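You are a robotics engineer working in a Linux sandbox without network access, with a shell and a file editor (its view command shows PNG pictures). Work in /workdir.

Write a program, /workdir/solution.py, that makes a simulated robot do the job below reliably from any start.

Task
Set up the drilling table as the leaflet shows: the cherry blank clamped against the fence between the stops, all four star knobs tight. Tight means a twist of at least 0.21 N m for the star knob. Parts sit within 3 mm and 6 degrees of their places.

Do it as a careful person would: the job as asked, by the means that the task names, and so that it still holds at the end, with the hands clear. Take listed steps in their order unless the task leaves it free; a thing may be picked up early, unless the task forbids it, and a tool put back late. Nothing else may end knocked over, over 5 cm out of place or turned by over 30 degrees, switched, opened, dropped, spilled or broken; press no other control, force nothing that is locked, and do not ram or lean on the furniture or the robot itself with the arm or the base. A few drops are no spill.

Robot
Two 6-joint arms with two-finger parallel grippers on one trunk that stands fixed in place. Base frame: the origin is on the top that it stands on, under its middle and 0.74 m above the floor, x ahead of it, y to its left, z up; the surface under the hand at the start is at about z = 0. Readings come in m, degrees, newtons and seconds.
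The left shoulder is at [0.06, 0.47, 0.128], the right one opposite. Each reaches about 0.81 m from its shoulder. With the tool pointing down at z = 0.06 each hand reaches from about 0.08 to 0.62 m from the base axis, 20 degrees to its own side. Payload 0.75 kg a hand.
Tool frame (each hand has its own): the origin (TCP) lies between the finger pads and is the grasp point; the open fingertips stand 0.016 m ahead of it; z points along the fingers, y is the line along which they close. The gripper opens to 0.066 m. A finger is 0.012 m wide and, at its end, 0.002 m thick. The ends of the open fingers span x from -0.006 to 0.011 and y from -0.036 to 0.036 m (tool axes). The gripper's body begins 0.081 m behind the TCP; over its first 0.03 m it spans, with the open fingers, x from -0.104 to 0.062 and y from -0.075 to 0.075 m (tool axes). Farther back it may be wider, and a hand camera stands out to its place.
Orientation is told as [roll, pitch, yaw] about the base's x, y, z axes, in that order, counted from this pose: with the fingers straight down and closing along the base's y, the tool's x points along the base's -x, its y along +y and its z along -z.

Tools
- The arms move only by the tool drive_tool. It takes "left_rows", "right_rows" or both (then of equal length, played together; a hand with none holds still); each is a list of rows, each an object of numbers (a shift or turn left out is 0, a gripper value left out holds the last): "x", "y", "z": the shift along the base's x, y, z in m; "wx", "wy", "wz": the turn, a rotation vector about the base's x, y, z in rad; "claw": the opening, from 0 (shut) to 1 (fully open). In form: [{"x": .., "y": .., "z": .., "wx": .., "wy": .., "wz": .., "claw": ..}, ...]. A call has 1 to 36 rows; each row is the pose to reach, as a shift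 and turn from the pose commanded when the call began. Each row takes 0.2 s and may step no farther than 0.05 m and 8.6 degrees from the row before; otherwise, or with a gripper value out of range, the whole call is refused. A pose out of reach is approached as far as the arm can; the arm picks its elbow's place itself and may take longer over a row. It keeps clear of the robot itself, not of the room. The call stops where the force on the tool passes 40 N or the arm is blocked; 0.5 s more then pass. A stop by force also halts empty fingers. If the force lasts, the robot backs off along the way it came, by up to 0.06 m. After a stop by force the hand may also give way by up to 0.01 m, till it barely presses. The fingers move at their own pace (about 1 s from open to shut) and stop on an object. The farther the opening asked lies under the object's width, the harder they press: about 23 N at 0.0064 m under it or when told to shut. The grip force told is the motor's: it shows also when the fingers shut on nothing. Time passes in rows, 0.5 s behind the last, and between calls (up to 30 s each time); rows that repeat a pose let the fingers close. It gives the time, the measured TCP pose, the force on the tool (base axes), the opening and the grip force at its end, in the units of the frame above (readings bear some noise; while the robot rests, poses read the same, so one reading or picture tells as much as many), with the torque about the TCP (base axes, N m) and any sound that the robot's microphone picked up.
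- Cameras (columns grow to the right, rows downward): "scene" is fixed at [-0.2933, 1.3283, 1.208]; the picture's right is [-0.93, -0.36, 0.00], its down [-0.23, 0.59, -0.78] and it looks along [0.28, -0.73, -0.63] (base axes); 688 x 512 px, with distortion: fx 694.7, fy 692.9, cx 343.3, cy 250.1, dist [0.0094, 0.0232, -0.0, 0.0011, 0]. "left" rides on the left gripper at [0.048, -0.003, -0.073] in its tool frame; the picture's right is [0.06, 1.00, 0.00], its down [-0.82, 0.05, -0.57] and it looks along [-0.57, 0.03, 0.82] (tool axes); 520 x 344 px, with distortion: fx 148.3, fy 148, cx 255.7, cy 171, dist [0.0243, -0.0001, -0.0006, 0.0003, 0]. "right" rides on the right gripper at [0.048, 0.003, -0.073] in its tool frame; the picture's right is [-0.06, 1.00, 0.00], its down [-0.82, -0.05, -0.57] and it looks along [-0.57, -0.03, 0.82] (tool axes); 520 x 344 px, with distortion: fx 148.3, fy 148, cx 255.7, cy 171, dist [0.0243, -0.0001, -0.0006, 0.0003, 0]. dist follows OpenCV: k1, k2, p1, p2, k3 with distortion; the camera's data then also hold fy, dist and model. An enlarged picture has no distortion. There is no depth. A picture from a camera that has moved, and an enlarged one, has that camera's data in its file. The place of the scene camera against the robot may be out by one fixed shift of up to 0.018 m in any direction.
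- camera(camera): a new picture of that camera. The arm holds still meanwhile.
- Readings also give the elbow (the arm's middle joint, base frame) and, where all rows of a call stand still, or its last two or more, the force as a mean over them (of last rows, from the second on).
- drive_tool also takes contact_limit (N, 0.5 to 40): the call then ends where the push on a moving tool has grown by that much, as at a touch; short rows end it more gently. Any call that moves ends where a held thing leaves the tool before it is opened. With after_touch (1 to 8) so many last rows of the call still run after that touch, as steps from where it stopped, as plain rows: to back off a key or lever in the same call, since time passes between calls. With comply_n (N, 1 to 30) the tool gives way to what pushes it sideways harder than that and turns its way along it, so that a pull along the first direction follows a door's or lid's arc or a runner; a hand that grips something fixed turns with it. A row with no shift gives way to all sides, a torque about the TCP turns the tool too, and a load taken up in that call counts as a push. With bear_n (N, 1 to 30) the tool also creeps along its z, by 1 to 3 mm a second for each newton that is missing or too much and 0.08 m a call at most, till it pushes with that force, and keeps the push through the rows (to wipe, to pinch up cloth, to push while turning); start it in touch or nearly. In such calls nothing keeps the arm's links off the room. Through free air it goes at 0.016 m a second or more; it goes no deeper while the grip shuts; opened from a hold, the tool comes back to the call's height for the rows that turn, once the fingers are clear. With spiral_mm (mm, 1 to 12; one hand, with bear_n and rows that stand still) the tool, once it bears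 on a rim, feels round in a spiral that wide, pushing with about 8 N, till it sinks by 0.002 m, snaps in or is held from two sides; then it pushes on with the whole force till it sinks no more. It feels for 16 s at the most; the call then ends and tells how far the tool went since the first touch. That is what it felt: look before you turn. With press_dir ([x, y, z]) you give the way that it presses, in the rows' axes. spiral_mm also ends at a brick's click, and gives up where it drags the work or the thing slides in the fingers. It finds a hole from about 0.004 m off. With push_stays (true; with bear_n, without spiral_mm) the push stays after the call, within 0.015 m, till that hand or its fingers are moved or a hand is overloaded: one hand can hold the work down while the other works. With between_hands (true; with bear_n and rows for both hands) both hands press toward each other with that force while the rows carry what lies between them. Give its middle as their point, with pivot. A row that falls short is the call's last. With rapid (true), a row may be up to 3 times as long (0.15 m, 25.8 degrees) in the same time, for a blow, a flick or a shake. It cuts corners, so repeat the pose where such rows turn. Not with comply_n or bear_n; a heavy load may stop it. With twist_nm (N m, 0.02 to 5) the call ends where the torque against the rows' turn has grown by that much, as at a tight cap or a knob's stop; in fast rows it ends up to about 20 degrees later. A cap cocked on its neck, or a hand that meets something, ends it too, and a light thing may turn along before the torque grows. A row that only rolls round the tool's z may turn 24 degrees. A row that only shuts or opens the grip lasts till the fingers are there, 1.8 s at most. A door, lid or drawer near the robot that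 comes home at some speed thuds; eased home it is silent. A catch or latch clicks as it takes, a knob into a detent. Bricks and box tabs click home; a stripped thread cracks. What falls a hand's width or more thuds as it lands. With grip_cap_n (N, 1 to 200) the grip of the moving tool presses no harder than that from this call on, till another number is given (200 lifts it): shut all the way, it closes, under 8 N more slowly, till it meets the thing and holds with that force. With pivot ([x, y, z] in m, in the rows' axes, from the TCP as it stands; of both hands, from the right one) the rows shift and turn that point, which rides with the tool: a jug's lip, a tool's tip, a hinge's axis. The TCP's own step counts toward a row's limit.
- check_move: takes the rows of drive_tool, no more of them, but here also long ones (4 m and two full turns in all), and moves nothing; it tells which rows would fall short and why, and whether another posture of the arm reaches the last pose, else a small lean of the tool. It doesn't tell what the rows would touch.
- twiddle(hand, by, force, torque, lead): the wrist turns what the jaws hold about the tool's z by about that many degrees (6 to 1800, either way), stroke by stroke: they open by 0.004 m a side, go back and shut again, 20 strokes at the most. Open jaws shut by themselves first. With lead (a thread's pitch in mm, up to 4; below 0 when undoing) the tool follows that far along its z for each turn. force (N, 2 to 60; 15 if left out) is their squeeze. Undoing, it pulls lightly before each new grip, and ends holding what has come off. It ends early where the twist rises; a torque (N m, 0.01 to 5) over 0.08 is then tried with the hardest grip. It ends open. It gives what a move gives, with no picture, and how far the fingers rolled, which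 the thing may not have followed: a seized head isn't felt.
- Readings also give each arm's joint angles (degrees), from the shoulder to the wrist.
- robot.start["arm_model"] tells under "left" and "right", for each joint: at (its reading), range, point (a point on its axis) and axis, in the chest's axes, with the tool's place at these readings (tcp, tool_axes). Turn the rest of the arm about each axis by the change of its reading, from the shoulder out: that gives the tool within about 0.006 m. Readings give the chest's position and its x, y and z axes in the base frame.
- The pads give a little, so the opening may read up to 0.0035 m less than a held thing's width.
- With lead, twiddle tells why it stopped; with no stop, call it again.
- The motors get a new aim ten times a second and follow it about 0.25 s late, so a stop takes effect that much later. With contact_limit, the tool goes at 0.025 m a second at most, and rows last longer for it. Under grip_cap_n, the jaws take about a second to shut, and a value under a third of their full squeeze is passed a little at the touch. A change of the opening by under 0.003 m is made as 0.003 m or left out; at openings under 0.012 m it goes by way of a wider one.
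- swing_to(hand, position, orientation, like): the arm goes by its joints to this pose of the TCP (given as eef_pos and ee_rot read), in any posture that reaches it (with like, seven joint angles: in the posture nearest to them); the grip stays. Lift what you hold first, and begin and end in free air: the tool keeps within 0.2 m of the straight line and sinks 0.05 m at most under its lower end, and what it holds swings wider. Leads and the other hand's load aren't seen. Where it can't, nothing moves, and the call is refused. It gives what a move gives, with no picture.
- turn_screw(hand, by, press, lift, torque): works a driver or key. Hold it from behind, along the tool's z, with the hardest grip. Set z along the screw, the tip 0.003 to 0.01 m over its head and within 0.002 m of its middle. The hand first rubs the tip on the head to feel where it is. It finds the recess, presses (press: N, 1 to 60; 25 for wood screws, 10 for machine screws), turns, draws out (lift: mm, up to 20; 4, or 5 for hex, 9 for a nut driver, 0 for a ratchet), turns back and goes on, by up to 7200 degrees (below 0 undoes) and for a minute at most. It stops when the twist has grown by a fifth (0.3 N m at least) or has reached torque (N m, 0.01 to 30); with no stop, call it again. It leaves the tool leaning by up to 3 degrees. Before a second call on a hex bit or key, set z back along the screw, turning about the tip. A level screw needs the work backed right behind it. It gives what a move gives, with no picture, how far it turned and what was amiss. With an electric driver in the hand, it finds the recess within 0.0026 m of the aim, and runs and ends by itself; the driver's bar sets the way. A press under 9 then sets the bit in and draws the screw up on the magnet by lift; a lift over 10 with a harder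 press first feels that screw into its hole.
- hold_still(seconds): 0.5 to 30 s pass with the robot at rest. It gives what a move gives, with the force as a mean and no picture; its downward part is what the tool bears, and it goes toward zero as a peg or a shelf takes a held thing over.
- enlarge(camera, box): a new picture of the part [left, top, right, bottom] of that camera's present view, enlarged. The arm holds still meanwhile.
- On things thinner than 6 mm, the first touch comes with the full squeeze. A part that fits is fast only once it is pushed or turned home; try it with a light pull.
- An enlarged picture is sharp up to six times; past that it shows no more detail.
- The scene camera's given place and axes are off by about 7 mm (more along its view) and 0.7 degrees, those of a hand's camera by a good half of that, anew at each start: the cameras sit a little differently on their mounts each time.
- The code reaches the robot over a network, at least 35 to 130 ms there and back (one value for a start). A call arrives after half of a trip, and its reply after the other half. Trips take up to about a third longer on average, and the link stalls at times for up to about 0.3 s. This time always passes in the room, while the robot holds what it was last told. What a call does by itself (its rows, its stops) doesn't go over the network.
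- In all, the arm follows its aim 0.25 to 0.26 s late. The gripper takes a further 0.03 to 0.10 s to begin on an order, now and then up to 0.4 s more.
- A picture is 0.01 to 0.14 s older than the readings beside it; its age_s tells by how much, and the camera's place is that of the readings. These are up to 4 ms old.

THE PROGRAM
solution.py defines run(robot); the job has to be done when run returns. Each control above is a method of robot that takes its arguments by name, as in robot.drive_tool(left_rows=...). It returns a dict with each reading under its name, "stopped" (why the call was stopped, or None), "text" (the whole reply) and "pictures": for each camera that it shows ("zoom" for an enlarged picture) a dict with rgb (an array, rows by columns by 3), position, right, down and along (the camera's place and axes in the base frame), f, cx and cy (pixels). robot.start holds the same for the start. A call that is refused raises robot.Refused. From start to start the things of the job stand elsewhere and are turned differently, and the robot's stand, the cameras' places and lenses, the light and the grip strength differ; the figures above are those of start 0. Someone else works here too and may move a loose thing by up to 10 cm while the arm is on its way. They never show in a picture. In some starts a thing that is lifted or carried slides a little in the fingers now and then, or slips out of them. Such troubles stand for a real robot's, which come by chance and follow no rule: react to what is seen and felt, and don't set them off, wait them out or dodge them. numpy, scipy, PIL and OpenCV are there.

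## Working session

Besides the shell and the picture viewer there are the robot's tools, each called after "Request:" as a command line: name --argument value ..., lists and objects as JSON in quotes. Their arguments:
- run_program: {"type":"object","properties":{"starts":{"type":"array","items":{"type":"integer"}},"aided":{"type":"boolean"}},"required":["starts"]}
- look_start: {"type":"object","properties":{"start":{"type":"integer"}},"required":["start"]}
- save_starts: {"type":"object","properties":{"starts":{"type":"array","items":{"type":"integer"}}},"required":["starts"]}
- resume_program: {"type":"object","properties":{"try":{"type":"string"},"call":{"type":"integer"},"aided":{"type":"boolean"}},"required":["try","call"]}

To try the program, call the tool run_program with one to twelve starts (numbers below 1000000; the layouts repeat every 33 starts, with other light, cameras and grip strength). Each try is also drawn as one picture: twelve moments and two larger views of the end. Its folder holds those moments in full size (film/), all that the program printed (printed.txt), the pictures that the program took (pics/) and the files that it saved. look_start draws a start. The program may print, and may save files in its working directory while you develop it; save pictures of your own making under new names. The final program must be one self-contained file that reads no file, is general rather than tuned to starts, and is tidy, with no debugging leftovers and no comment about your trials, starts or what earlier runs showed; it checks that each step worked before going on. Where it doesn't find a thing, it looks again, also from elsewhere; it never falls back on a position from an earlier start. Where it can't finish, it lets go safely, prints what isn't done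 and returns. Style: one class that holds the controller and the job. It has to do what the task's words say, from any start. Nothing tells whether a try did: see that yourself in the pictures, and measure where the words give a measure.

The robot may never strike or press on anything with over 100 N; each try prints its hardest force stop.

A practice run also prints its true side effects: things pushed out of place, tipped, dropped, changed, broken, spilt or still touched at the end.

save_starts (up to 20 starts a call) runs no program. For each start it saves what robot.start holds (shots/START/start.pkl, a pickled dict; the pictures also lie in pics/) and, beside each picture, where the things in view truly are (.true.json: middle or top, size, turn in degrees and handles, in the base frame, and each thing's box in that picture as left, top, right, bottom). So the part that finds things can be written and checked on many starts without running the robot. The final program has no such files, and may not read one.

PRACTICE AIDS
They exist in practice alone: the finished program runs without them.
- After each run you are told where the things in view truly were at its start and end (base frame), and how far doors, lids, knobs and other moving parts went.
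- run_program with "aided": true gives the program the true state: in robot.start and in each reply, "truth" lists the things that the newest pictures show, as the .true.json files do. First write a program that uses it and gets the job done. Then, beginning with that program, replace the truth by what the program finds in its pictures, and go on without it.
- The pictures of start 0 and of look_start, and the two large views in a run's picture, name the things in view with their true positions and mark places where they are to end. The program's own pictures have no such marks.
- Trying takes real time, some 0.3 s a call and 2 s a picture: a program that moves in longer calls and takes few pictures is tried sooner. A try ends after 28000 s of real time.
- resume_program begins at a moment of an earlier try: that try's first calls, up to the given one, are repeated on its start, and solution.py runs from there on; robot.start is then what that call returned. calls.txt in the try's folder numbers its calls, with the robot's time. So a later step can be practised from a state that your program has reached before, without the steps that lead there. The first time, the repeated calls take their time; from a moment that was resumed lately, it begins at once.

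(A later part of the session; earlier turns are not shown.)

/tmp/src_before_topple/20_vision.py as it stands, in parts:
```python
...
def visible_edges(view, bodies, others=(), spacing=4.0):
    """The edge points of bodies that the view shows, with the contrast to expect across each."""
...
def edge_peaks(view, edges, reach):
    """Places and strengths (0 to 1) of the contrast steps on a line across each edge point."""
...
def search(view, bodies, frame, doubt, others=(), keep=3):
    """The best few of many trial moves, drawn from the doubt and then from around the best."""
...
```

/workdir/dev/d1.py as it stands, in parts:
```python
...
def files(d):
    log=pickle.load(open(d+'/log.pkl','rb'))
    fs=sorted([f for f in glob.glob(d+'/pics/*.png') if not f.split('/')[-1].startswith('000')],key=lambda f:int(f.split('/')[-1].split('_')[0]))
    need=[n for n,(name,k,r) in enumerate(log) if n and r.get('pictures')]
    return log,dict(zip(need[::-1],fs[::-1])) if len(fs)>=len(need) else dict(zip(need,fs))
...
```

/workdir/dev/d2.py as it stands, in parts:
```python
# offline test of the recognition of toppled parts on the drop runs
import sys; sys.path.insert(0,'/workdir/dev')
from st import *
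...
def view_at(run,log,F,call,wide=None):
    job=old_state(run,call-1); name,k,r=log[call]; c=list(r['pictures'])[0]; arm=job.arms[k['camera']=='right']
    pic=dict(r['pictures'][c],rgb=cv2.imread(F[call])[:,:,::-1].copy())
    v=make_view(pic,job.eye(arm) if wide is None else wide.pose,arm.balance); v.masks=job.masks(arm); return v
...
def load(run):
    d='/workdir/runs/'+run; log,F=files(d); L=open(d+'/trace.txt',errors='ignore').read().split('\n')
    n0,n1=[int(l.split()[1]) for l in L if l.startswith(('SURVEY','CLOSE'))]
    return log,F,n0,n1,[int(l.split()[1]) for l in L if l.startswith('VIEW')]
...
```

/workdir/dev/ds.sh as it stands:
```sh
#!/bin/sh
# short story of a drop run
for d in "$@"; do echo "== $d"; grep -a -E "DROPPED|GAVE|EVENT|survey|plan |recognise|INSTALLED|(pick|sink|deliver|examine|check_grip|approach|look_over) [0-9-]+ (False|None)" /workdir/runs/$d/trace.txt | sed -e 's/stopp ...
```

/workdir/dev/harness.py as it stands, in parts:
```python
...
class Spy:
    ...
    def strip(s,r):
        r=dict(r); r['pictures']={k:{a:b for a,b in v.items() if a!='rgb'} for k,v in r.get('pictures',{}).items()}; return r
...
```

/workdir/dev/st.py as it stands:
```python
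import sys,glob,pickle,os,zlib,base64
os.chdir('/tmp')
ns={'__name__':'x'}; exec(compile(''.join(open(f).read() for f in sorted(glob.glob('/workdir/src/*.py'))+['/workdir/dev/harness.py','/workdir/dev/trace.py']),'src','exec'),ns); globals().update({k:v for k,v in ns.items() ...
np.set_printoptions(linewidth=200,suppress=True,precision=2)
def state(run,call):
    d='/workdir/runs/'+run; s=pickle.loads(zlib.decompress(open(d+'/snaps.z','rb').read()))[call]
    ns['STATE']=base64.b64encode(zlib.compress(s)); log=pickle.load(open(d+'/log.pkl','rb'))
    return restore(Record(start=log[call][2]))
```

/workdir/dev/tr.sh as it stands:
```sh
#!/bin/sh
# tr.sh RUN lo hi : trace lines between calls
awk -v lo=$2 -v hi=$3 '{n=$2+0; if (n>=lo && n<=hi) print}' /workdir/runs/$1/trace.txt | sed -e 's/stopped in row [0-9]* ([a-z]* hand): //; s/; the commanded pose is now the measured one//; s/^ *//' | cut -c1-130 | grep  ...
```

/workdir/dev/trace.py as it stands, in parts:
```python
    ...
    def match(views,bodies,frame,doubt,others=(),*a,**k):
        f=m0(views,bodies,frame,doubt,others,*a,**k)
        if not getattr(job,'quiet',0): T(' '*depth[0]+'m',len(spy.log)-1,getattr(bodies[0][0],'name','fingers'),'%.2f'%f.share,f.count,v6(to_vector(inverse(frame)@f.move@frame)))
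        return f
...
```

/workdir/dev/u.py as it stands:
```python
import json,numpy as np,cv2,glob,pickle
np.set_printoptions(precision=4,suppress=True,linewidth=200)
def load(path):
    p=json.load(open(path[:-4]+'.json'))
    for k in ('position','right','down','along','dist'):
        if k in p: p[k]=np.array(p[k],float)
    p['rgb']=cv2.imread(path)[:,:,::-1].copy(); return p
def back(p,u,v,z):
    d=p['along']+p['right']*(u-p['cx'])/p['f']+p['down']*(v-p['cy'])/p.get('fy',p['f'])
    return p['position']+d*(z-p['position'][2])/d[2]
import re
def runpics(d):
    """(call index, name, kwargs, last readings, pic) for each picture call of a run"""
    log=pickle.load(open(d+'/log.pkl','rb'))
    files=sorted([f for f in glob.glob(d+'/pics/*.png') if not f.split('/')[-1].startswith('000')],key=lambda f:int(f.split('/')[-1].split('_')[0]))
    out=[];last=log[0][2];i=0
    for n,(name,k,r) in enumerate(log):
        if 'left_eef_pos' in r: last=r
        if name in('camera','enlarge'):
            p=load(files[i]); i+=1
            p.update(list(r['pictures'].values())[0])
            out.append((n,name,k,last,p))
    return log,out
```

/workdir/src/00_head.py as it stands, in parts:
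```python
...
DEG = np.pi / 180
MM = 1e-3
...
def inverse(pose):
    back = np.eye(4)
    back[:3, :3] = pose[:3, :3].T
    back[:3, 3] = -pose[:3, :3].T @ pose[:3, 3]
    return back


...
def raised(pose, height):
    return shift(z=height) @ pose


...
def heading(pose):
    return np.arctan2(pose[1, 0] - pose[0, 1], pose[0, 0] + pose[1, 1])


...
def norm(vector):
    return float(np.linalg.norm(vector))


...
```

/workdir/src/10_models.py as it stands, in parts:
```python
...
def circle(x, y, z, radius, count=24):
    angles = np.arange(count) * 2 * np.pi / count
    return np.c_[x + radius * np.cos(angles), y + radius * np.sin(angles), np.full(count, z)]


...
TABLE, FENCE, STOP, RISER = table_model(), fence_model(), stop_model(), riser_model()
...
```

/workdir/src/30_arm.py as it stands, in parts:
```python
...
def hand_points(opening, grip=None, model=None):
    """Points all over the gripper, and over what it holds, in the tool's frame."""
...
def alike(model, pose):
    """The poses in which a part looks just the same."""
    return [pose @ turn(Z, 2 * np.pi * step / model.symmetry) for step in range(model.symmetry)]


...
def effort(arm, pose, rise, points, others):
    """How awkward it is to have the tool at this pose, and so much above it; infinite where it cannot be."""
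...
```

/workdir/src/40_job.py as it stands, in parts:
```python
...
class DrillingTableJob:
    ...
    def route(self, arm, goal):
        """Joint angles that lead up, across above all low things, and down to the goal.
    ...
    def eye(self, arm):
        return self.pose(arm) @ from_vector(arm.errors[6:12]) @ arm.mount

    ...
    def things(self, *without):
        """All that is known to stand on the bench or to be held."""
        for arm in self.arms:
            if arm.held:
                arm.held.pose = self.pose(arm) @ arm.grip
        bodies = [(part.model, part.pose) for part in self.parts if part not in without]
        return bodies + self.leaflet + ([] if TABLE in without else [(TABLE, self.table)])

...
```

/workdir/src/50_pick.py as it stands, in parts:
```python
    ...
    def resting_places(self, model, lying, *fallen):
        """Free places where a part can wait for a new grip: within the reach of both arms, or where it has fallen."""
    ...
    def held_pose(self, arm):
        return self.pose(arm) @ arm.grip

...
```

```bash
cd /workdir; cat dev/replay.py dev/mont.py; sed -n 1,20p dev/d1.py; cat > dev/g2.py <<'EOF'
# overlay of the held part in the check_grip pictures
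import sys; sys.path.insert(0,'/workdir/dev')
from d2 import *
ims=[]
for spec in sys.argv[1:]:
    run,call=spec.split(':'); call=int(call)
    log,F=files('/workdir/runs/'+run)
    wide=view_at(run,log,F,call); close=view_at(run,log,F,call+1,wide)
    job=state(run,call+1); arm=job.arms[log[call][1]['camera']=='right']; part=arm.held
    close.pose=job.eye(arm); pose=job.held_pose(arm)
    im=np.ascontiguousarray(np.clip(close.rgb,0,255).astype(np.uint8)[:,:,::-1]); raw=im.copy()
    e=visible_edges(close,[(part.model,pose)],job.things(part))
    pl,st=edge_peaks(close,e,3); v=(st*np.exp(-.5*(pl/.8)**2)).max(1)
    for p,s in zip(e.pixels,v): cv2.circle(im,tuple(int(round(x)) for x in p),1,(0,255,0) if s>.4 else (0,0,255),-1)
    ims.append(np.hstack([raw,im]))
W=max(i.shape[1] for i in ims)
cv2.imwrite('/workdir/v/g2.png',np.vstack([cv2.copyMakeBorder(i,0,0,0,W-i.shape[1],0) for i in ims]))
EOF
python3 dev/g2.py 032_start0:980 032_start4:931 032_start4:911
```

```text
import sys,glob,os; sys.path.insert(0,'/workdir/dev')
from u import *
from mont import mont
import time
class End(BaseException): pass
class Replay:
    class Refused(Exception): pass
    def __init__(s,d):
        s.d=d; s.log0=pickle.load(open(d+'/log.pkl','rb')); s.i=0; s.log=s.log0[:1]
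        fs=sorted([f for f in glob.glob(d+'/pics/*.png')],key=lambda f:int(f.split('/')[-1].split('_')[0]))
        s.start=s.log0[0][2]; rest=[f for f in fs if not f.split('/')[-1].startswith('000')]
        need=[n for n,(name,k,r) in enumerate(s.log0) if n and r.get('pictures')]
        s.files=dict(zip(need[::-1],rest[::-1])) if len(rest)>=len(need) else dict(zip(need,rest))
    def __getattr__(s,name):
        def g(**k):
            s.i+=1
            if s.i>=len(s.log0): raise End('log ended')
            n,kk,r=s.log0[s.i]; s.log.append(s.log0[s.i])
            if n!=name: raise End(f'diverged at {s.i}: {name} vs {n}')
            if 'refused' in r: raise s.Refused(r['refused'])
            if s.i in s.files:
                r=dict(r); c=list(r['pictures'])[0]; r['pictures']={c:dict(r['pictures'][c],rgb=cv2.imread(s.files[s.i])[:,:,::-1].copy())}
            return r
        return g
def load_run(d,current=False):
    ns={'__name__':'prog'}; f='/workdir/solution.py' if current else d+'/solution.py'
    exec(compile(open(f).read(),f,'exec'),ns); return ns
def drawer(ns):
    def draw(view,bodies=(),others=(),scale=1,gamma=0.7,im=None,text=None):
        if im is None: im=cv2.resize((255*np.clip(view.rgb[:,:,::-1]/255,0,1)**gamma).astype(np.uint8),None,fx=scale,fy=scale,interpolation=cv2.INTER_CUBIC)
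        if bodies:
            e=ns['visible_edges'](view,bodies,others)
            if len(e.points):
                pl,st=ns['edge_peaks'](view,e,3); v=(st*np.exp(-.5*(pl/.8)**2)).max(1)
                for p,x in zip(e.pixels,v): cv2.circle(im,tuple(int(round(a*16)) for a in (p+.5)*scale-.5),14,(0,255,0) if x>.3 else (0,0,255),-1,cv2.LINE_AA,4)
        if text: cv2.putText(im,text,(3,14),0,0.5,(0,255,255),1)
        return im
    return draw
def matches(d,lo=0,hi=10**9,names=None,current=False):
    """replays a run and draws the best match() of each model at each call between lo and hi"""
    ns=load_run(d,current); R=Replay(d); draw=drawer(ns); m0=ns['match']; best={}
    def match(views,bodies,frame,doubt,others=(),*a,**k):
        if R.i>hi: raise End('hi')
        f=m0(views,bodies,frame,doubt,others,*a,**k); nm=getattr(bodies[0][0],'name','fingers')
        if R.i>=lo and (names is None or any(n in nm for n in names)) and f.share>best.get((R.i,nm),(-1,))[0]:
            t=f'{R.i} {nm} {f.share:.2f} n{f.count}'
            best[R.i,nm]=(f.share,[draw(v,[(m,f.move@p) for m,p in bodies],others,text=t) for v in views])
        return f
    ns['match']=match
    try: ns['experiment'](R) if 'experiment' in ns else ns['run'](R)
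    except (End,ns['Unfinished']) as e: print(e)
    return [im for k in best for im in best[k][1]]
if __name__=='__main__':
    os.chdir('/tmp')
    ims=matches('/workdir/runs/'+sys.argv[1],int(sys.argv[2]),int(sys.argv[3]),sys.argv[4].split(',') if len(sys.argv)>4 else None)
    if ims: mont(ims[:12],'/workdir/v/m1.png',2 if len(ims)<5 else 3 if len(ims)<10 else 4,1.3 if len(ims)<3 else 1.0 if len(ims)<10 else 0.85)
import sys, cv2, numpy as np
def mont(files,out,cols,scale=1.0,crop=None,labels=True):
    ims=[]
    for f in files:
        im=cv2.imread(f) if isinstance(f,str) else f
        if crop: im=im[crop[1]:crop[3],crop[0]:crop[2]]
        im=cv2.resize(im,None,fx=scale,fy=scale,interpolation=cv2.INTER_CUBIC if scale>1 else cv2.INTER_AREA)
        if labels and isinstance(f,str): cv2.putText(im,f[-30:],(3,12),0,0.4,(0,255,255),1)
        ims.append(im)
    h=max(i.shape[0] for i in ims); w=max(i.shape[1] for i in ims)
    rows=(len(ims)+cols-1)//cols
    M=np.zeros((rows*h,cols*w,3),np.uint8)
    for k,i in enumerate(ims): M[k//cols*h:k//cols*h+i.shape[0],k%cols*w:k%cols*w+i.shape[1]]=i
    cv2.imwrite(out,M)
if __name__=='__main__':
    mont(sys.argv[4:],sys.argv[1],int(sys.argv[2]),float(sys.argv[3]))
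import sys,glob,os,pickle; sys.path.insert(0,'/workdir/dev')
from mont import mont
import cv2,numpy as np
def files(d):
    log=pickle.load(open(d+'/log.pkl','rb'))
    fs=sorted([f for f in glob.glob(d+'/pics/*.png') if not f.split('/')[-1].startswith('000')],key=lambda f:int(f.split('/')[-1].split('_')[0]))
    need=[n for n,(name,k,r) in enumerate(log) if n and r.get('pictures')]
    return log,dict(zip(need[::-1],fs[::-1])) if len(fs)>=len(need) else dict(zip(need,fs))
if __name__=='__main__':
    ims=[]
    for d in sorted(glob.glob('/workdir/runs/031_*')):
        log,F=files(d)
        for l in open(d+'/trace.txt',errors='ignore'):
            if l.startswith('VIEW'):
                n=int(l.split()[1]); im=cv2.imread(F[n]); im=(255*(im/255)**.7).astype(np.uint8); im=cv2.resize(im,(520,344))
                cv2.putText(im,d[-2:]+' '+l[5:28],(3,24),0,0.8,(0,255,255),2); ims.append(im)
    print(len(ims)); mont(ims[:42],'/workdir/v/m1.png',6,0.55)
```

View /workdir/v/g2.png

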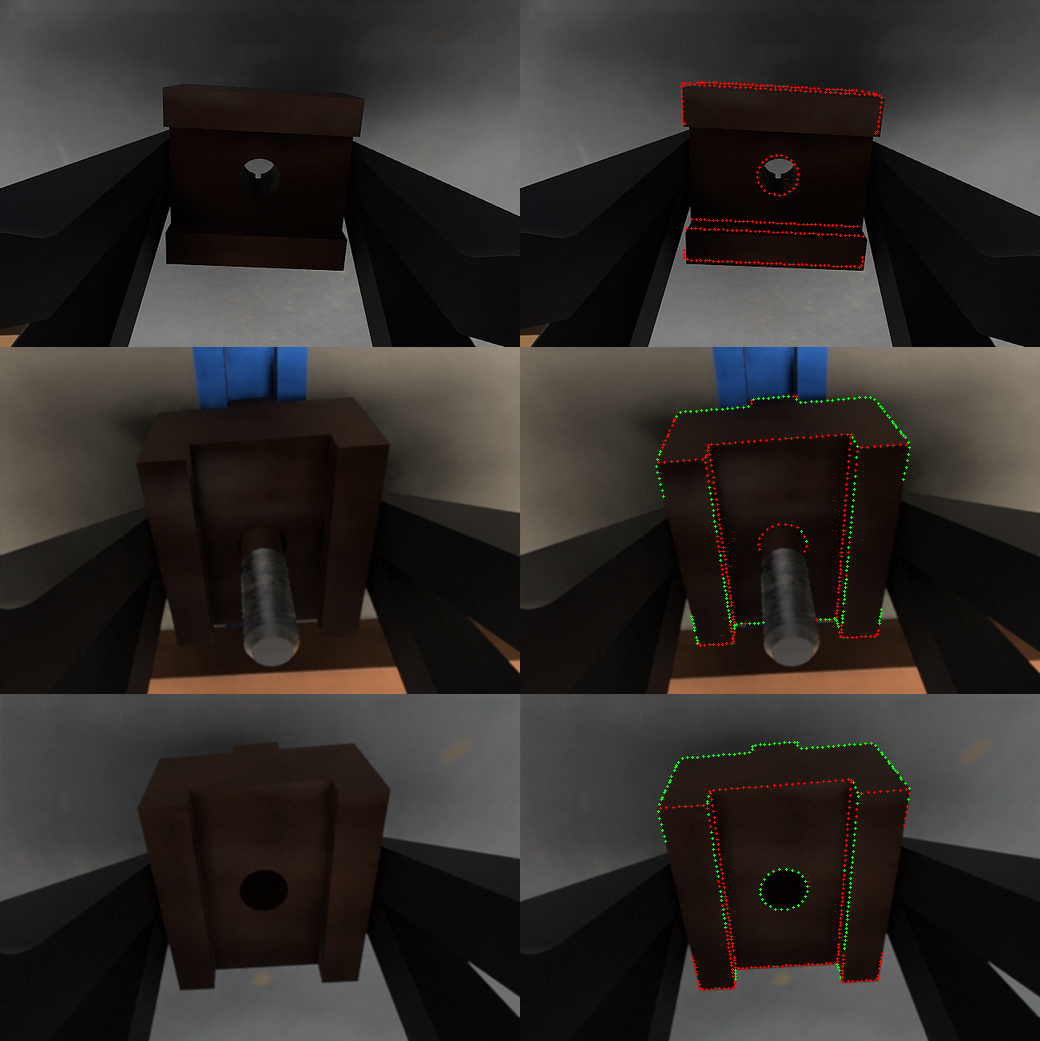

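```bash
cd /workdir; cat > dev/g3.py <<'EOF'
import re,sys,glob,collections,numpy as np
G=collections.defaultdict(list);E=collections.defaultdict(list)
for d in sorted(glob.glob('/workdir/runs/0[23]*')):
    if not re.search(r'0(26|30|32)_',d): continue
    try: L=[l.strip() for l in open(d+'/trace.txt',errors='ignore')]
    except: continue
    for i,s in enumerate(L):
        if s.startswith('check_grip') and L[i-1].startswith('m '):
            m=re.match(r'm \d+ ([a-z \-]+) (\d\.\d\d)',L[i-1])
            if m and m[1]!='drilling table': G[m[1]].append(float(m[2]))
        m=re.match(r'examine \S+ (True|False) ([a-z \-]+) (\d\.\d\d)',s)
        if m: E[m[2]].append(float(m[3]))
for n,D in (('grip',G),('examine',E)):
    for k,v in D.items(): print(n,k,len(v),sorted(v)[:12],np.median(v))
EOF
python3 dev/g3.py
```

```text
grip backer insert 171 [0.44, 0.45, 0.46, 0.51, 0.51, 0.52, 0.53, 0.53, 0.53, 0.53, 0.53, 0.53] 0.73
grip maple fence 174 [0.27, 0.4, 0.42, 0.44, 0.44, 0.48, 0.48, 0.48, 0.49, 0.49, 0.49, 0.5] 0.665
grip star knob 595 [0.37, 0.42, 0.44, 0.45, 0.47, 0.48, 0.48, 0.48, 0.48, 0.48, 0.49, 0.49] 0.64
grip stop block 407 [0.55, 0.56, 0.57, 0.57, 0.57, 0.58, 0.59, 0.6, 0.6, 0.6, 0.6, 0.6] 0.81
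grip cherry blank 129 [0.84, 0.84, 0.84, 0.85, 0.85, 0.85, 0.86, 0.86, 0.86, 0.86, 0.87, 0.87] 0.92
grip walnut riser 327 [0.24, 0.33, 0.35, 0.36, 0.37, 0.39, 0.41, 0.42, 0.44, 0.44, 0.44, 0.44] 0.65
grip hold-down arm 428 [0.53, 0.58, 0.59, 0.59, 0.6, 0.61, 0.62, 0.63, 0.63, 0.63, 0.63, 0.63] 0.81
examine backer insert 79 [0.0, 0.01, 0.57, 0.6, 0.62, 0.63, 0.64, 0.65, 0.66, 0.66, 0.67, 0.67] 0.77
examine maple fence 100 [0.06, 0.61, 0.63, 0.63, 0.65, 0.66, 0.68, 0.68, 0.72, 0.72, 0.73, 0.74] 0.86
examine star knob 453 [0.01, 0.01, 0.03, 0.03, 0.04, 0.06, 0.06, 0.07, 0.09, 0.46, 0.48, 0.49] 0.69
examine stop block 199 [0.0, 0.02, 0.05, 0.71, 0.71, 0.72, 0.74, 0.74, 0.74, 0.76, 0.76, 0.78] 0.88
examine cherry blank 137 [0.72, 0.73, 0.73, 0.73, 0.75, 0.76, 0.76, 0.76, 0.76, 0.76, 0.78, 0.78] 0.92
examine walnut riser 143 [0.54, 0.55, 0.55, 0.56, 0.58, 0.58, 0.58, 0.6, 0.61, 0.62, 0.63, 0.63] 0.79
examine hold-down arm 185 [0.01, 0.65, 0.67, 0.69, 0.71, 0.71, 0.72, 0.73, 0.74, 0.75, 0.76, 0.76] 0.85
```

```bash
cd /workdir; grep -a -h "plan .*via (\|plan .*via \[" runs/026_*/trace.txt runs/030_*/trace.txt | sed 's/^ *//' | cut -c1-140; echo; sh dev/ds.sh 032_start2 | head -60
```

```text
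plan 644-643 hold-down arm cost 9.8 right at [526.0, -227.0, 17.0] slant 1 via [225.0, 35.0, 0.0]
plan 373-372 star knob cost 8.0 right at [221.0, -357.0, 23.0] slant 0 via [232.0, -30.0, 0.0]
plan 515-514 stop block cost 19.2 left at [249.0, 390.0, 63.0] slant 0 via [232.0, 60.0, 0.0]
plan 700-699 walnut riser cost 7.5 right at [388.0, -303.0, 27.0] slant 0 via [232.0, -30.0, 0.0]
plan 798-797 hold-down arm cost 12.6 right at [541.0, -169.0, 19.0] slant 5 via [233.0, 87.0, 0.0]
plan 439-438 star knob cost 7.9 right at [230.0, -292.0, 23.0] slant 0 via [228.0, -30.0, 0.0]
plan 574-573 stop block cost 17.7 left at [407.0, 448.0, 64.0] slant 0 via [227.0, 60.0, 0.0]
plan 748-747 walnut riser cost 7.2 right at [119.0, -195.0, 28.0] slant 0 via [228.0, -30.0, 0.0]
plan 844-843 hold-down arm cost 12.7 right at [608.0, -285.0, 18.0] slant 6 via [227.0, 87.0, 0.0]
plan 366-365 star knob cost 8.1 right at [129.0, -312.0, 23.0] slant 0 via [231.0, -34.0, 0.0]
plan 514-513 stop block cost 18.7 left at [294.0, 467.0, 64.0] slant 0 via [232.0, 56.0, 0.0]
plan 762-761 hold-down arm cost 9.3 right at [467.0, -426.0, 19.0] slant 1 via [218.0, -57.0, 0.0]
plan 394-393 star knob cost 8.1 right at [215.0, -366.0, 23.0] slant 0 via [235.0, -28.0, 0.0]
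plan 543-542 stop block cost 18.0 left at [251.0, 380.0, 62.0] slant 0 via [235.0, 62.0, 0.0]
plan 789-788 hold-down arm cost 9.6 right at [410.0, -222.0, 18.0] slant 1 via [248.0, -4.0, 0.0]
plan 367-366 star knob cost 7.8 right at [232.0, -251.0, 24.0] slant 0 via [221.0, -29.0, 0.0]
plan 508-507 stop block cost 18.2 left at [376.0, 402.0, 63.0] slant 1 via [221.0, 61.0, 0.0]
plan 688-687 walnut riser cost 7.4 right at [104.0, -231.0, 27.0] slant 0 via [221.0, -29.0, 0.0]
plan 783-782 hold-down arm cost 8.3 right at [435.0, -206.0, 19.0] slant 1 via [221.0, -2.0, 0.0]
plan 412-411 star knob cost 8.0 right at [112.0, -250.0, 23.0] slant 0 via [226.0, -32.0, 0.0]
plan 564-563 stop block cost 18.2 left at [315.0, 457.0, 64.0] slant 0 via [227.0, 58.0, 0.0]
plan 805-804 hold-down arm cost 10.5 right at [376.0, -411.0, 18.0] slant 2 via [240.0, -9.0, 0.0]
plan 389-388 star knob cost 7.7 right at [232.0, -255.0, 24.0] slant 0 via [233.0, -24.0, 0.0]
plan 542-541 stop block cost 19.2 left at [272.0, 423.0, 63.0] slant 1 via [231.0, 66.0, 0.0]
plan 913-912 hold-down arm cost 10.0 right at [70.0, -142.0, 17.0] slant 1 via [221.0, -47.0, 0.0]
plan 921-920 hold-down arm cost 10.6 right at [69.0, -141.0, 20.0] slant 1 via [246.0, 0.0, 0.0]
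plan 963-962 hold-down arm cost 12.1 right at [22.0, -190.0, 19.0] slant 6 via [221.0, -47.0, 0.0]
plan 504-503 stop block cost 17.9 left at [511.0, 516.0, 64.0] slant 0 via [230.0, 58.0, 0.0]
plan 686-685 walnut riser cost 7.4 right at [430.0, -374.0, 28.0] slant 0 via [229.0, -32.0, 0.0]
plan 783-782 hold-down arm cost 8.7 right at [475.0, -173.0, 19.0] slant 1 via [242.0, -8.0, 0.0]
plan 80-79 backer insert cost 10.9 left at [440.0, 306.0, 20.0] slant 6 via [273.0, -43.0, 30.0]
plan 374-373 star knob cost 8.1 right at [227.0, -384.0, 23.0] slant 1 via [223.0, -34.0, 0.0]
plan 510-509 stop block cost 17.9 left at [163.0, 333.0, 63.0] slant 0 via [226.0, 56.0, 0.0]
plan 682-681 walnut riser cost 7.6 right at [106.0, -309.0, 27.0] slant 1 via [223.0, -34.0, 0.0]
plan 775-774 hold-down arm cost 9.7 right at [397.0, -263.0, 17.0] slant 1 via [209.0, -57.0, 0.0]
plan 384-384 star knob cost 8.0 right at [232.0, -285.0, 23.0] slant 0 via [229.0, -31.0, 0.0]
plan 425-426 star knob cost 10.2 right at [313.0, -415.0, 21.0] slant 6 via [229.0, -31.0, 0.0]
plan 615-615 stop block cost 20.0 left at [398.0, 458.0, 63.0] slant 0 via [230.0, 59.0, 0.0]
plan 885-885 walnut riser cost 7.4 right at [496.0, -282.0, 27.0] slant 0 via [229.0, -31.0, 0.0]
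plan 992-992 hold-down arm cost 8.8 right at [483.0, -182.0, 19.0] slant 1 via [243.0, -8.0, 0.0]
plan 80-80 backer insert cost 10.9 left at [440.0, 308.0, 19.0] slant 6 via [275.0, -41.0, 30.0]
plan 80-80 backer insert cost 17.8 left at [623.0, 378.0, 20.0] slant 12 via [332.0, -32.0, 30.0]
plan 468-468 stop block cost 10.9 left at [497.0, 290.0, 63.0] slant 6 via [232.0, -34.0, 0.0]
plan 660-660 cherry blank cost 10.6 left at [284.0, 246.0, 22.0] slant 0 via [231.0, 56.0, 0.0]
plan 860-860 hold-down arm cost 12.9 right at [488.0, -383.0, 17.0] slant 1 via [232.0, -7.0, 0.0]
plan 391-391 star knob cost 8.2 right at [142.0, -287.0, 22.0] slant 0 via [232.0, -33.0, 0.0]
plan 710-710 walnut riser cost 7.7 right at [23.0, -290.0, 27.0] slant 0 via [232.0, -33.0, 0.0]
plan 814-814 hold-down arm cost 10.0 right at [457.0, -177.0, 18.0] slant 1 via [245.0, -9.0, 0.0]
plan 385-385 star knob cost 7.9 right at [239.0, -350.0, 23.0] slant 0 via [235.0, -25.0, 0.0]
plan 531-531 stop block cost 18.3 left at [505.0, 345.0, 64.0] slant 0 via [234.0, 65.0, 0.0]
plan 711-711 walnut riser cost 9.2 right at [329.0, -169.0, 30.0] slant 1 via [235.0, -25.0, 0.0]
plan 808-808 hold-down arm cost 9.1 right at [118.0, -184.0, 18.0] slant 0 via [235.0, 2.0, 0.0]
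plan 80-80 backer insert cost 16.4 left at [584.0, 281.0, 20.0] slant 12 via [329.0, -40.0, 30.0]
plan 531-531 stop block cost 11.1 left at [193.0, 275.0, 63.0] slant 6 via [229.0, -40.0, 0.0]
plan 631-631 cherry blank cost 11.2 left at [372.0, 196.0, 21.0] slant 0 via [229.0, -40.0, 0.0]
plan 809-809 hold-down arm cost 12.7 right at [503.0, -275.0, 18.0] slant 0 via [229.0, -13.0, 0.0]
plan 396-396 star knob cost 8.0 right at [178.0, -223.0, 24.0] slant 0 via [230.0, -31.0, 0.0]
plan 594-594 stop block cost 18.1 left at [281.0, 395.0, 62.0] slant 0 via [231.0, 59.0, 0.0]
plan 853-853 hold-down arm cost 10.3 right at [492.0, -253.0, 17.0] slant 1 via [216.0, -54.0, 0.0]
plan 80-80 backer insert cost 17.6 left at [555.0, 355.0, 20.0] slant 12 via [328.0, -41.0, 30.0]
plan 121-122 backer insert cost 19.3 left at [481.0, 400.0, 20.0] slant 18 via [328.0, -41.0, 30.0]
plan 597-597 stop block cost 11.5 left at [380.0, 330.0, 63.0] slant 7 via [228.0, -40.0, 0.0]
plan 694-694 cherry blank cost 11.6 left at [246.0, 181.0, 21.0] slant 1 via [228.0, -40.0, 0.0]
plan 80-80 backer insert cost 16.6 left at [440.0, 373.0, 20.0] slant 13 via [335.0, -34.0, 30.0]
plan 450-450 stop block cost 10.6 left at [326.0, 394.0, 63.0] slant 6 via [235.0, -35.0, 0.0]
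plan 588-588 cherry blank cost 10.4 left at [472.0, 220.0, 21.0] slant 0 via [234.0, 55.0, 0.0]
plan 768-768 hold-down arm cost 12.9 right at [121.0, -289.0, 17.0] slant 1 via [234.0, -8.0, 0.0]
plan 392-392 stop block cost 9.3 left at [21.0, 157.0, 62.0] slant 0 via [132.0, -27.0, 0.0]
plan 413-413 stop block cost 11.5 left at [24.0, 157.0, 63.0] slant 6 via [132.0, -27.0, 0.0]
plan 434-434 stop block cost 13.3 left at [24.0, 154.0, 63.0] slant 0 via [132.0, -27.0, 0.0]
plan 455-455 stop block cost 14.6 left at [24.0, 152.0, 63.0] slant 6 via [132.0, -27.0, 0.0]
plan 475-475 stop block cost 15.7 left at [25.0, 155.0, 64.0] slant 12 via [132.0, -27.0, 0.0]
plan 496-496 stop block cost 17.5 left at [25.0, 152.0, 64.0] slant 6 via [132.0, -27.0, 0.0]
plan 517-517 stop block cost 18.9 left at [26.0, 154.0, 64.0] slant 18 via [132.0, -27.0, 0.0]
plan 538-538 stop block cost 20.1 left at [281.0, 384.0, 62.0] slant 12 via [132.0, -27.0, 0.0]
plan 791-791 hold-down arm cost 16.7 right at [328.0, -141.0, 18.0] slant 12 via [132.0, -0.0, 0.0]
plan 407-407 stop block cost 10.0 left at [-36.0, 220.0, 64.0] slant 0 via [126.0, -34.0, 0.0]
plan 428-428 stop block cost 12.2 left at [-35.0, 222.0, 64.0] slant 6 via [126.0, -34.0, 0.0]
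plan 449-449 stop block cost 14.0 left at [-35.0, 221.0, 64.0] slant 1 via [126.0, -34.0, 0.0]
plan 468-469 stop block cost 15.3 left at [-34.0, 221.0, 64.0] slant 6 via [126.0, -34.0, 0.0]
plan 490-490 stop block cost 16.5 left at [-37.0, 221.0, 64.0] slant 12 via [126.0, -34.0, 0.0]
plan 511-511 stop block cost 18.2 left at [-36.0, 219.0, 64.0] slant 6 via [126.0, -34.0, 0.0]
plan 532-533 stop block cost 19.4 left at [-34.0, 217.0, 63.0] slant 12 via [126.0, -34.0, 0.0]
plan 788-788 hold-down arm cost 9.3 right at [292.0, -267.0, 18.0] slant 1 via [126.0, -7.0, 0.0]

== 032_start2
survey 45-81
plan 82-82 backer insert cost 2.9 left at [592 390 20] slant 0 via None
DROPPED 99 backer insert [547. 371. 138.]
survey 102-142
deliver 83-142 False
plan 143-143 backer insert cost 5.6 left at [560 353 20] slant 6 via None
OK backer insert 
plan 177-177 maple fence cost 7.3 left at [179 29 39] slant 24 via None
DROPPED 190 maple fence [201.  24. 154.]
survey 194-233 fence@92
deliver 178-233 False
plan 234-235 maple fence cost 35.1 left at [179 31 40] slant 18 via ([322 79 41] 35)
recognise 261-262 True maple fence lean 88 at [291.  87.  41.]
plan 263-263 maple fence cost 35.9 left at [291 85 61] slant 18 via ([322 79 41] 35)
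recognise 292-293 True maple fence lean 26 at [260.  86.  65.]
plan 294-293 none
survey 294-334 fence@90
plan 335-335 maple fence cost 36 left at [287 92 70] slant 18 via ([322 79 41] 35)
recognise 360-361 True maple fence lean 24 at [238.  73.  50.]
plan 362-362 maple fence cost 10.1 left at [241 76 58] slant 30 via None
sink 377-397 False
deliver 363-412 False
plan 413-413 maple fence cost 11 left at [241 69 60] slant 31 via None
check_grip 426-427 False 70.7 -0.2 98 1 -0.3 -179.9
deliver 414-438 False
plan 439-439 maple fence cost 11.8 left at [248 67 74] slant 35 via None
pick 440-442 False
deliver 440-442 False
plan 443-443 maple fence cost 26.6 left at [252 73 85] slant 39 via None
recognise 453-454 True maple fence lean 1 at [308.  50.  59.]
pick 444-454 False
deliver 444-454 False
plan 455-454 none
survey 455-494
plan 495-494 none
survey 495-534
plan 535-534 none
GAVE UP the maple fence is not in its place
```

```bash
cd /workdir; grep -a -l "left at \[21.0, 157.0\|left at \[-36.0, 220.0" runs/0*/trace.txt; for r in $(grep -a -l "left at \[21.0, 157.0" runs/0*/trace.txt); do d=$(basename $(dirname $r)); sh dev/tr.sh $d 392 414 | cut -c1-125 | head -40; done
```

```text
runs/030_start63/trace.txt
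runs/030_start64/trace.txt
allows 392-392 True 21.7 157.2 94.3 -137.8 -115.4 0.4
plan 392-392 stop block cost 9.3 left at [21.0, 157.0, 62.0] slant 0 via [132.0, -27.0, 0.0]
travel 393-393 True l z94.3 err 1.5 -0.1 0.7 -0.1 0.2 -0.0 F [0, 0, -1]
examine 394-395 True stop block 0.89 -272.8 96.9 -0.9 0.5 0.2 79.5
follow 396-396 True l z81.1 err 0.7 -0.1 -0.2 0.0 -0.0 -0.2 F [1, 5, -3]
follow 397-397 True l z63.1 err -0.1 -1.1 -0.3 0.0 -0.0 0.0 F [0, -3, -2]
claw 398-398 0.0 -> 29.5 21.1 N
follow 399-399 True l z98.1 err -0.7 0.0 -1.5 0.2 -0.0 0.1 F [-1, -3, -2]
m 401 stop block 0.82 256 1.1 0.1 -0.2 -0.3 -0.0 0.0
check_grip 400-401 True -272.7 98.0 32.9 0.2 0.4 -100.4
pick 393-401 True
travel 402-401 False l z72.8 err -108.5 187.5 23.9 0.4 0.1 -10.4 F [-1, -3, -2]
approach 402-401 None
travel 402-402 True l z92.9 err 0.2 -0.1 0.9 -0.1 0.2 0.1 F [1, 0, -2]
follow 403-403 True l z83.8 err -0.2 -0.6 0.8 -0.1 -0.1 0.2 F [1, 0, -1]
follow 404-404 True l z74.5 err -0.2 -0.2 1.0 -0.0 -0.1 -0.0 F [0, -3, 0]
follow 405-405 True l z71.0 err -0.3 0.2 1.3 0.0 0.1 0.1 F [-1, -1, 0]
follow 406-406 True l z67.8 err 0.4 -0.6 1.0 -0.1 -0.1 -0.1 F [0, 0, -2]
follow 407-407 True l z64.3 err 0.4 -1.3 1.3 -0.0 -0.2 -0.1 F [0, -2, 1]
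follow 408-408 True l z61.2 err 0.3 -1.0 1.5 -0.1 -0.1 -0.0 F [1, -2, 1]
lower 403-408 True level 0.0 miss 0.4 -1.1 -0.2 -0.1 -0.1 -0.0
claw 409-409 39.0 -> 39.6 0.0 N
follow 410-410 True l z94.9 err 0.2 0.4 0.6 -0.0 -0.1 0.1 F [-2, 1, -2]
let_go 409-410 None
put_back 402-410 None
examine 411-412 True stop block 0.88 -272.2 95.6 -0.9 0.2 0.1 -100.4
deliver 393-412 False
allows 413-413 True 24.4 159.9 95.3 135.3 112.7 -6.8
plan 413-413 stop block cost 11.5 left at [24.0, 157.0, 63.0] slant 6 via [132.0, -27.0, 0.0]
travel 414-414 True l z95.3 err 0.5 -0.7 1.1 -0.2 -0.1 -0.1 F [-1, -3, 1]
pick 414-422 True
deliver 414-433 False
install 392-595 INSTALLED stop block 71.1 -136.3 30.0 -0.6 0.4 -0.1
```

```bash
cd /workdir; diff <(grep -n "def route" -A22 dev/src_030/40_job.py | cut -d- -f2-) <(grep -n "def route" -A22 src/40_job.py | cut -d- -f2-); cat > dev/g4.py <<'EOF'
import sys; sys.path.insert(0,'/workdir/dev')
from st import *
for run,call,via in (('030_start63',401,(132,-27)),('030_start64',416,(126,-34))):
    job=state(run,call); arm=job.arms[0]; print(arm.held and arm.held.model.name)
    for pose in job.resting_places(STOP,STOP.lyings[0]):
        if norm(pose[:2,3]/MM-via)<5:
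            for each in alike(STOP,pose):
                tool=raised(each,9*MM)@inverse(arm.grip)
                e=effort(arm,each@inverse(arm.grip),6*MM,hand_points(.04),job.things(arm.held))
                if e<20: print(round(heading(each)/DEG),round(e,1),job.route(arm,tool) is not None)
EOF
python3 dev/g4.py
```

```text
1c1
< 102:    def route(self, arm, goal):
---
> 100:    def route(self, arm, goal):
stop block
0 0.7 True
-180 0.8 True
30 1.0 True
-150 0.6 True
60 1.2 True
-120 0.3 True
-90 0.1 True
120 1.4 True
-60 0.2 True
150 1.1 True
-30 0.5 True
stop block
-1 0.7 True
179 0.8 True
29 0.9 True
-151 0.6 True
59 1.2 True
-121 0.3 True
-91 0.1 True
119 1.4 True
-61 0.2 True
149 1.1 True
-31 0.4 True
```

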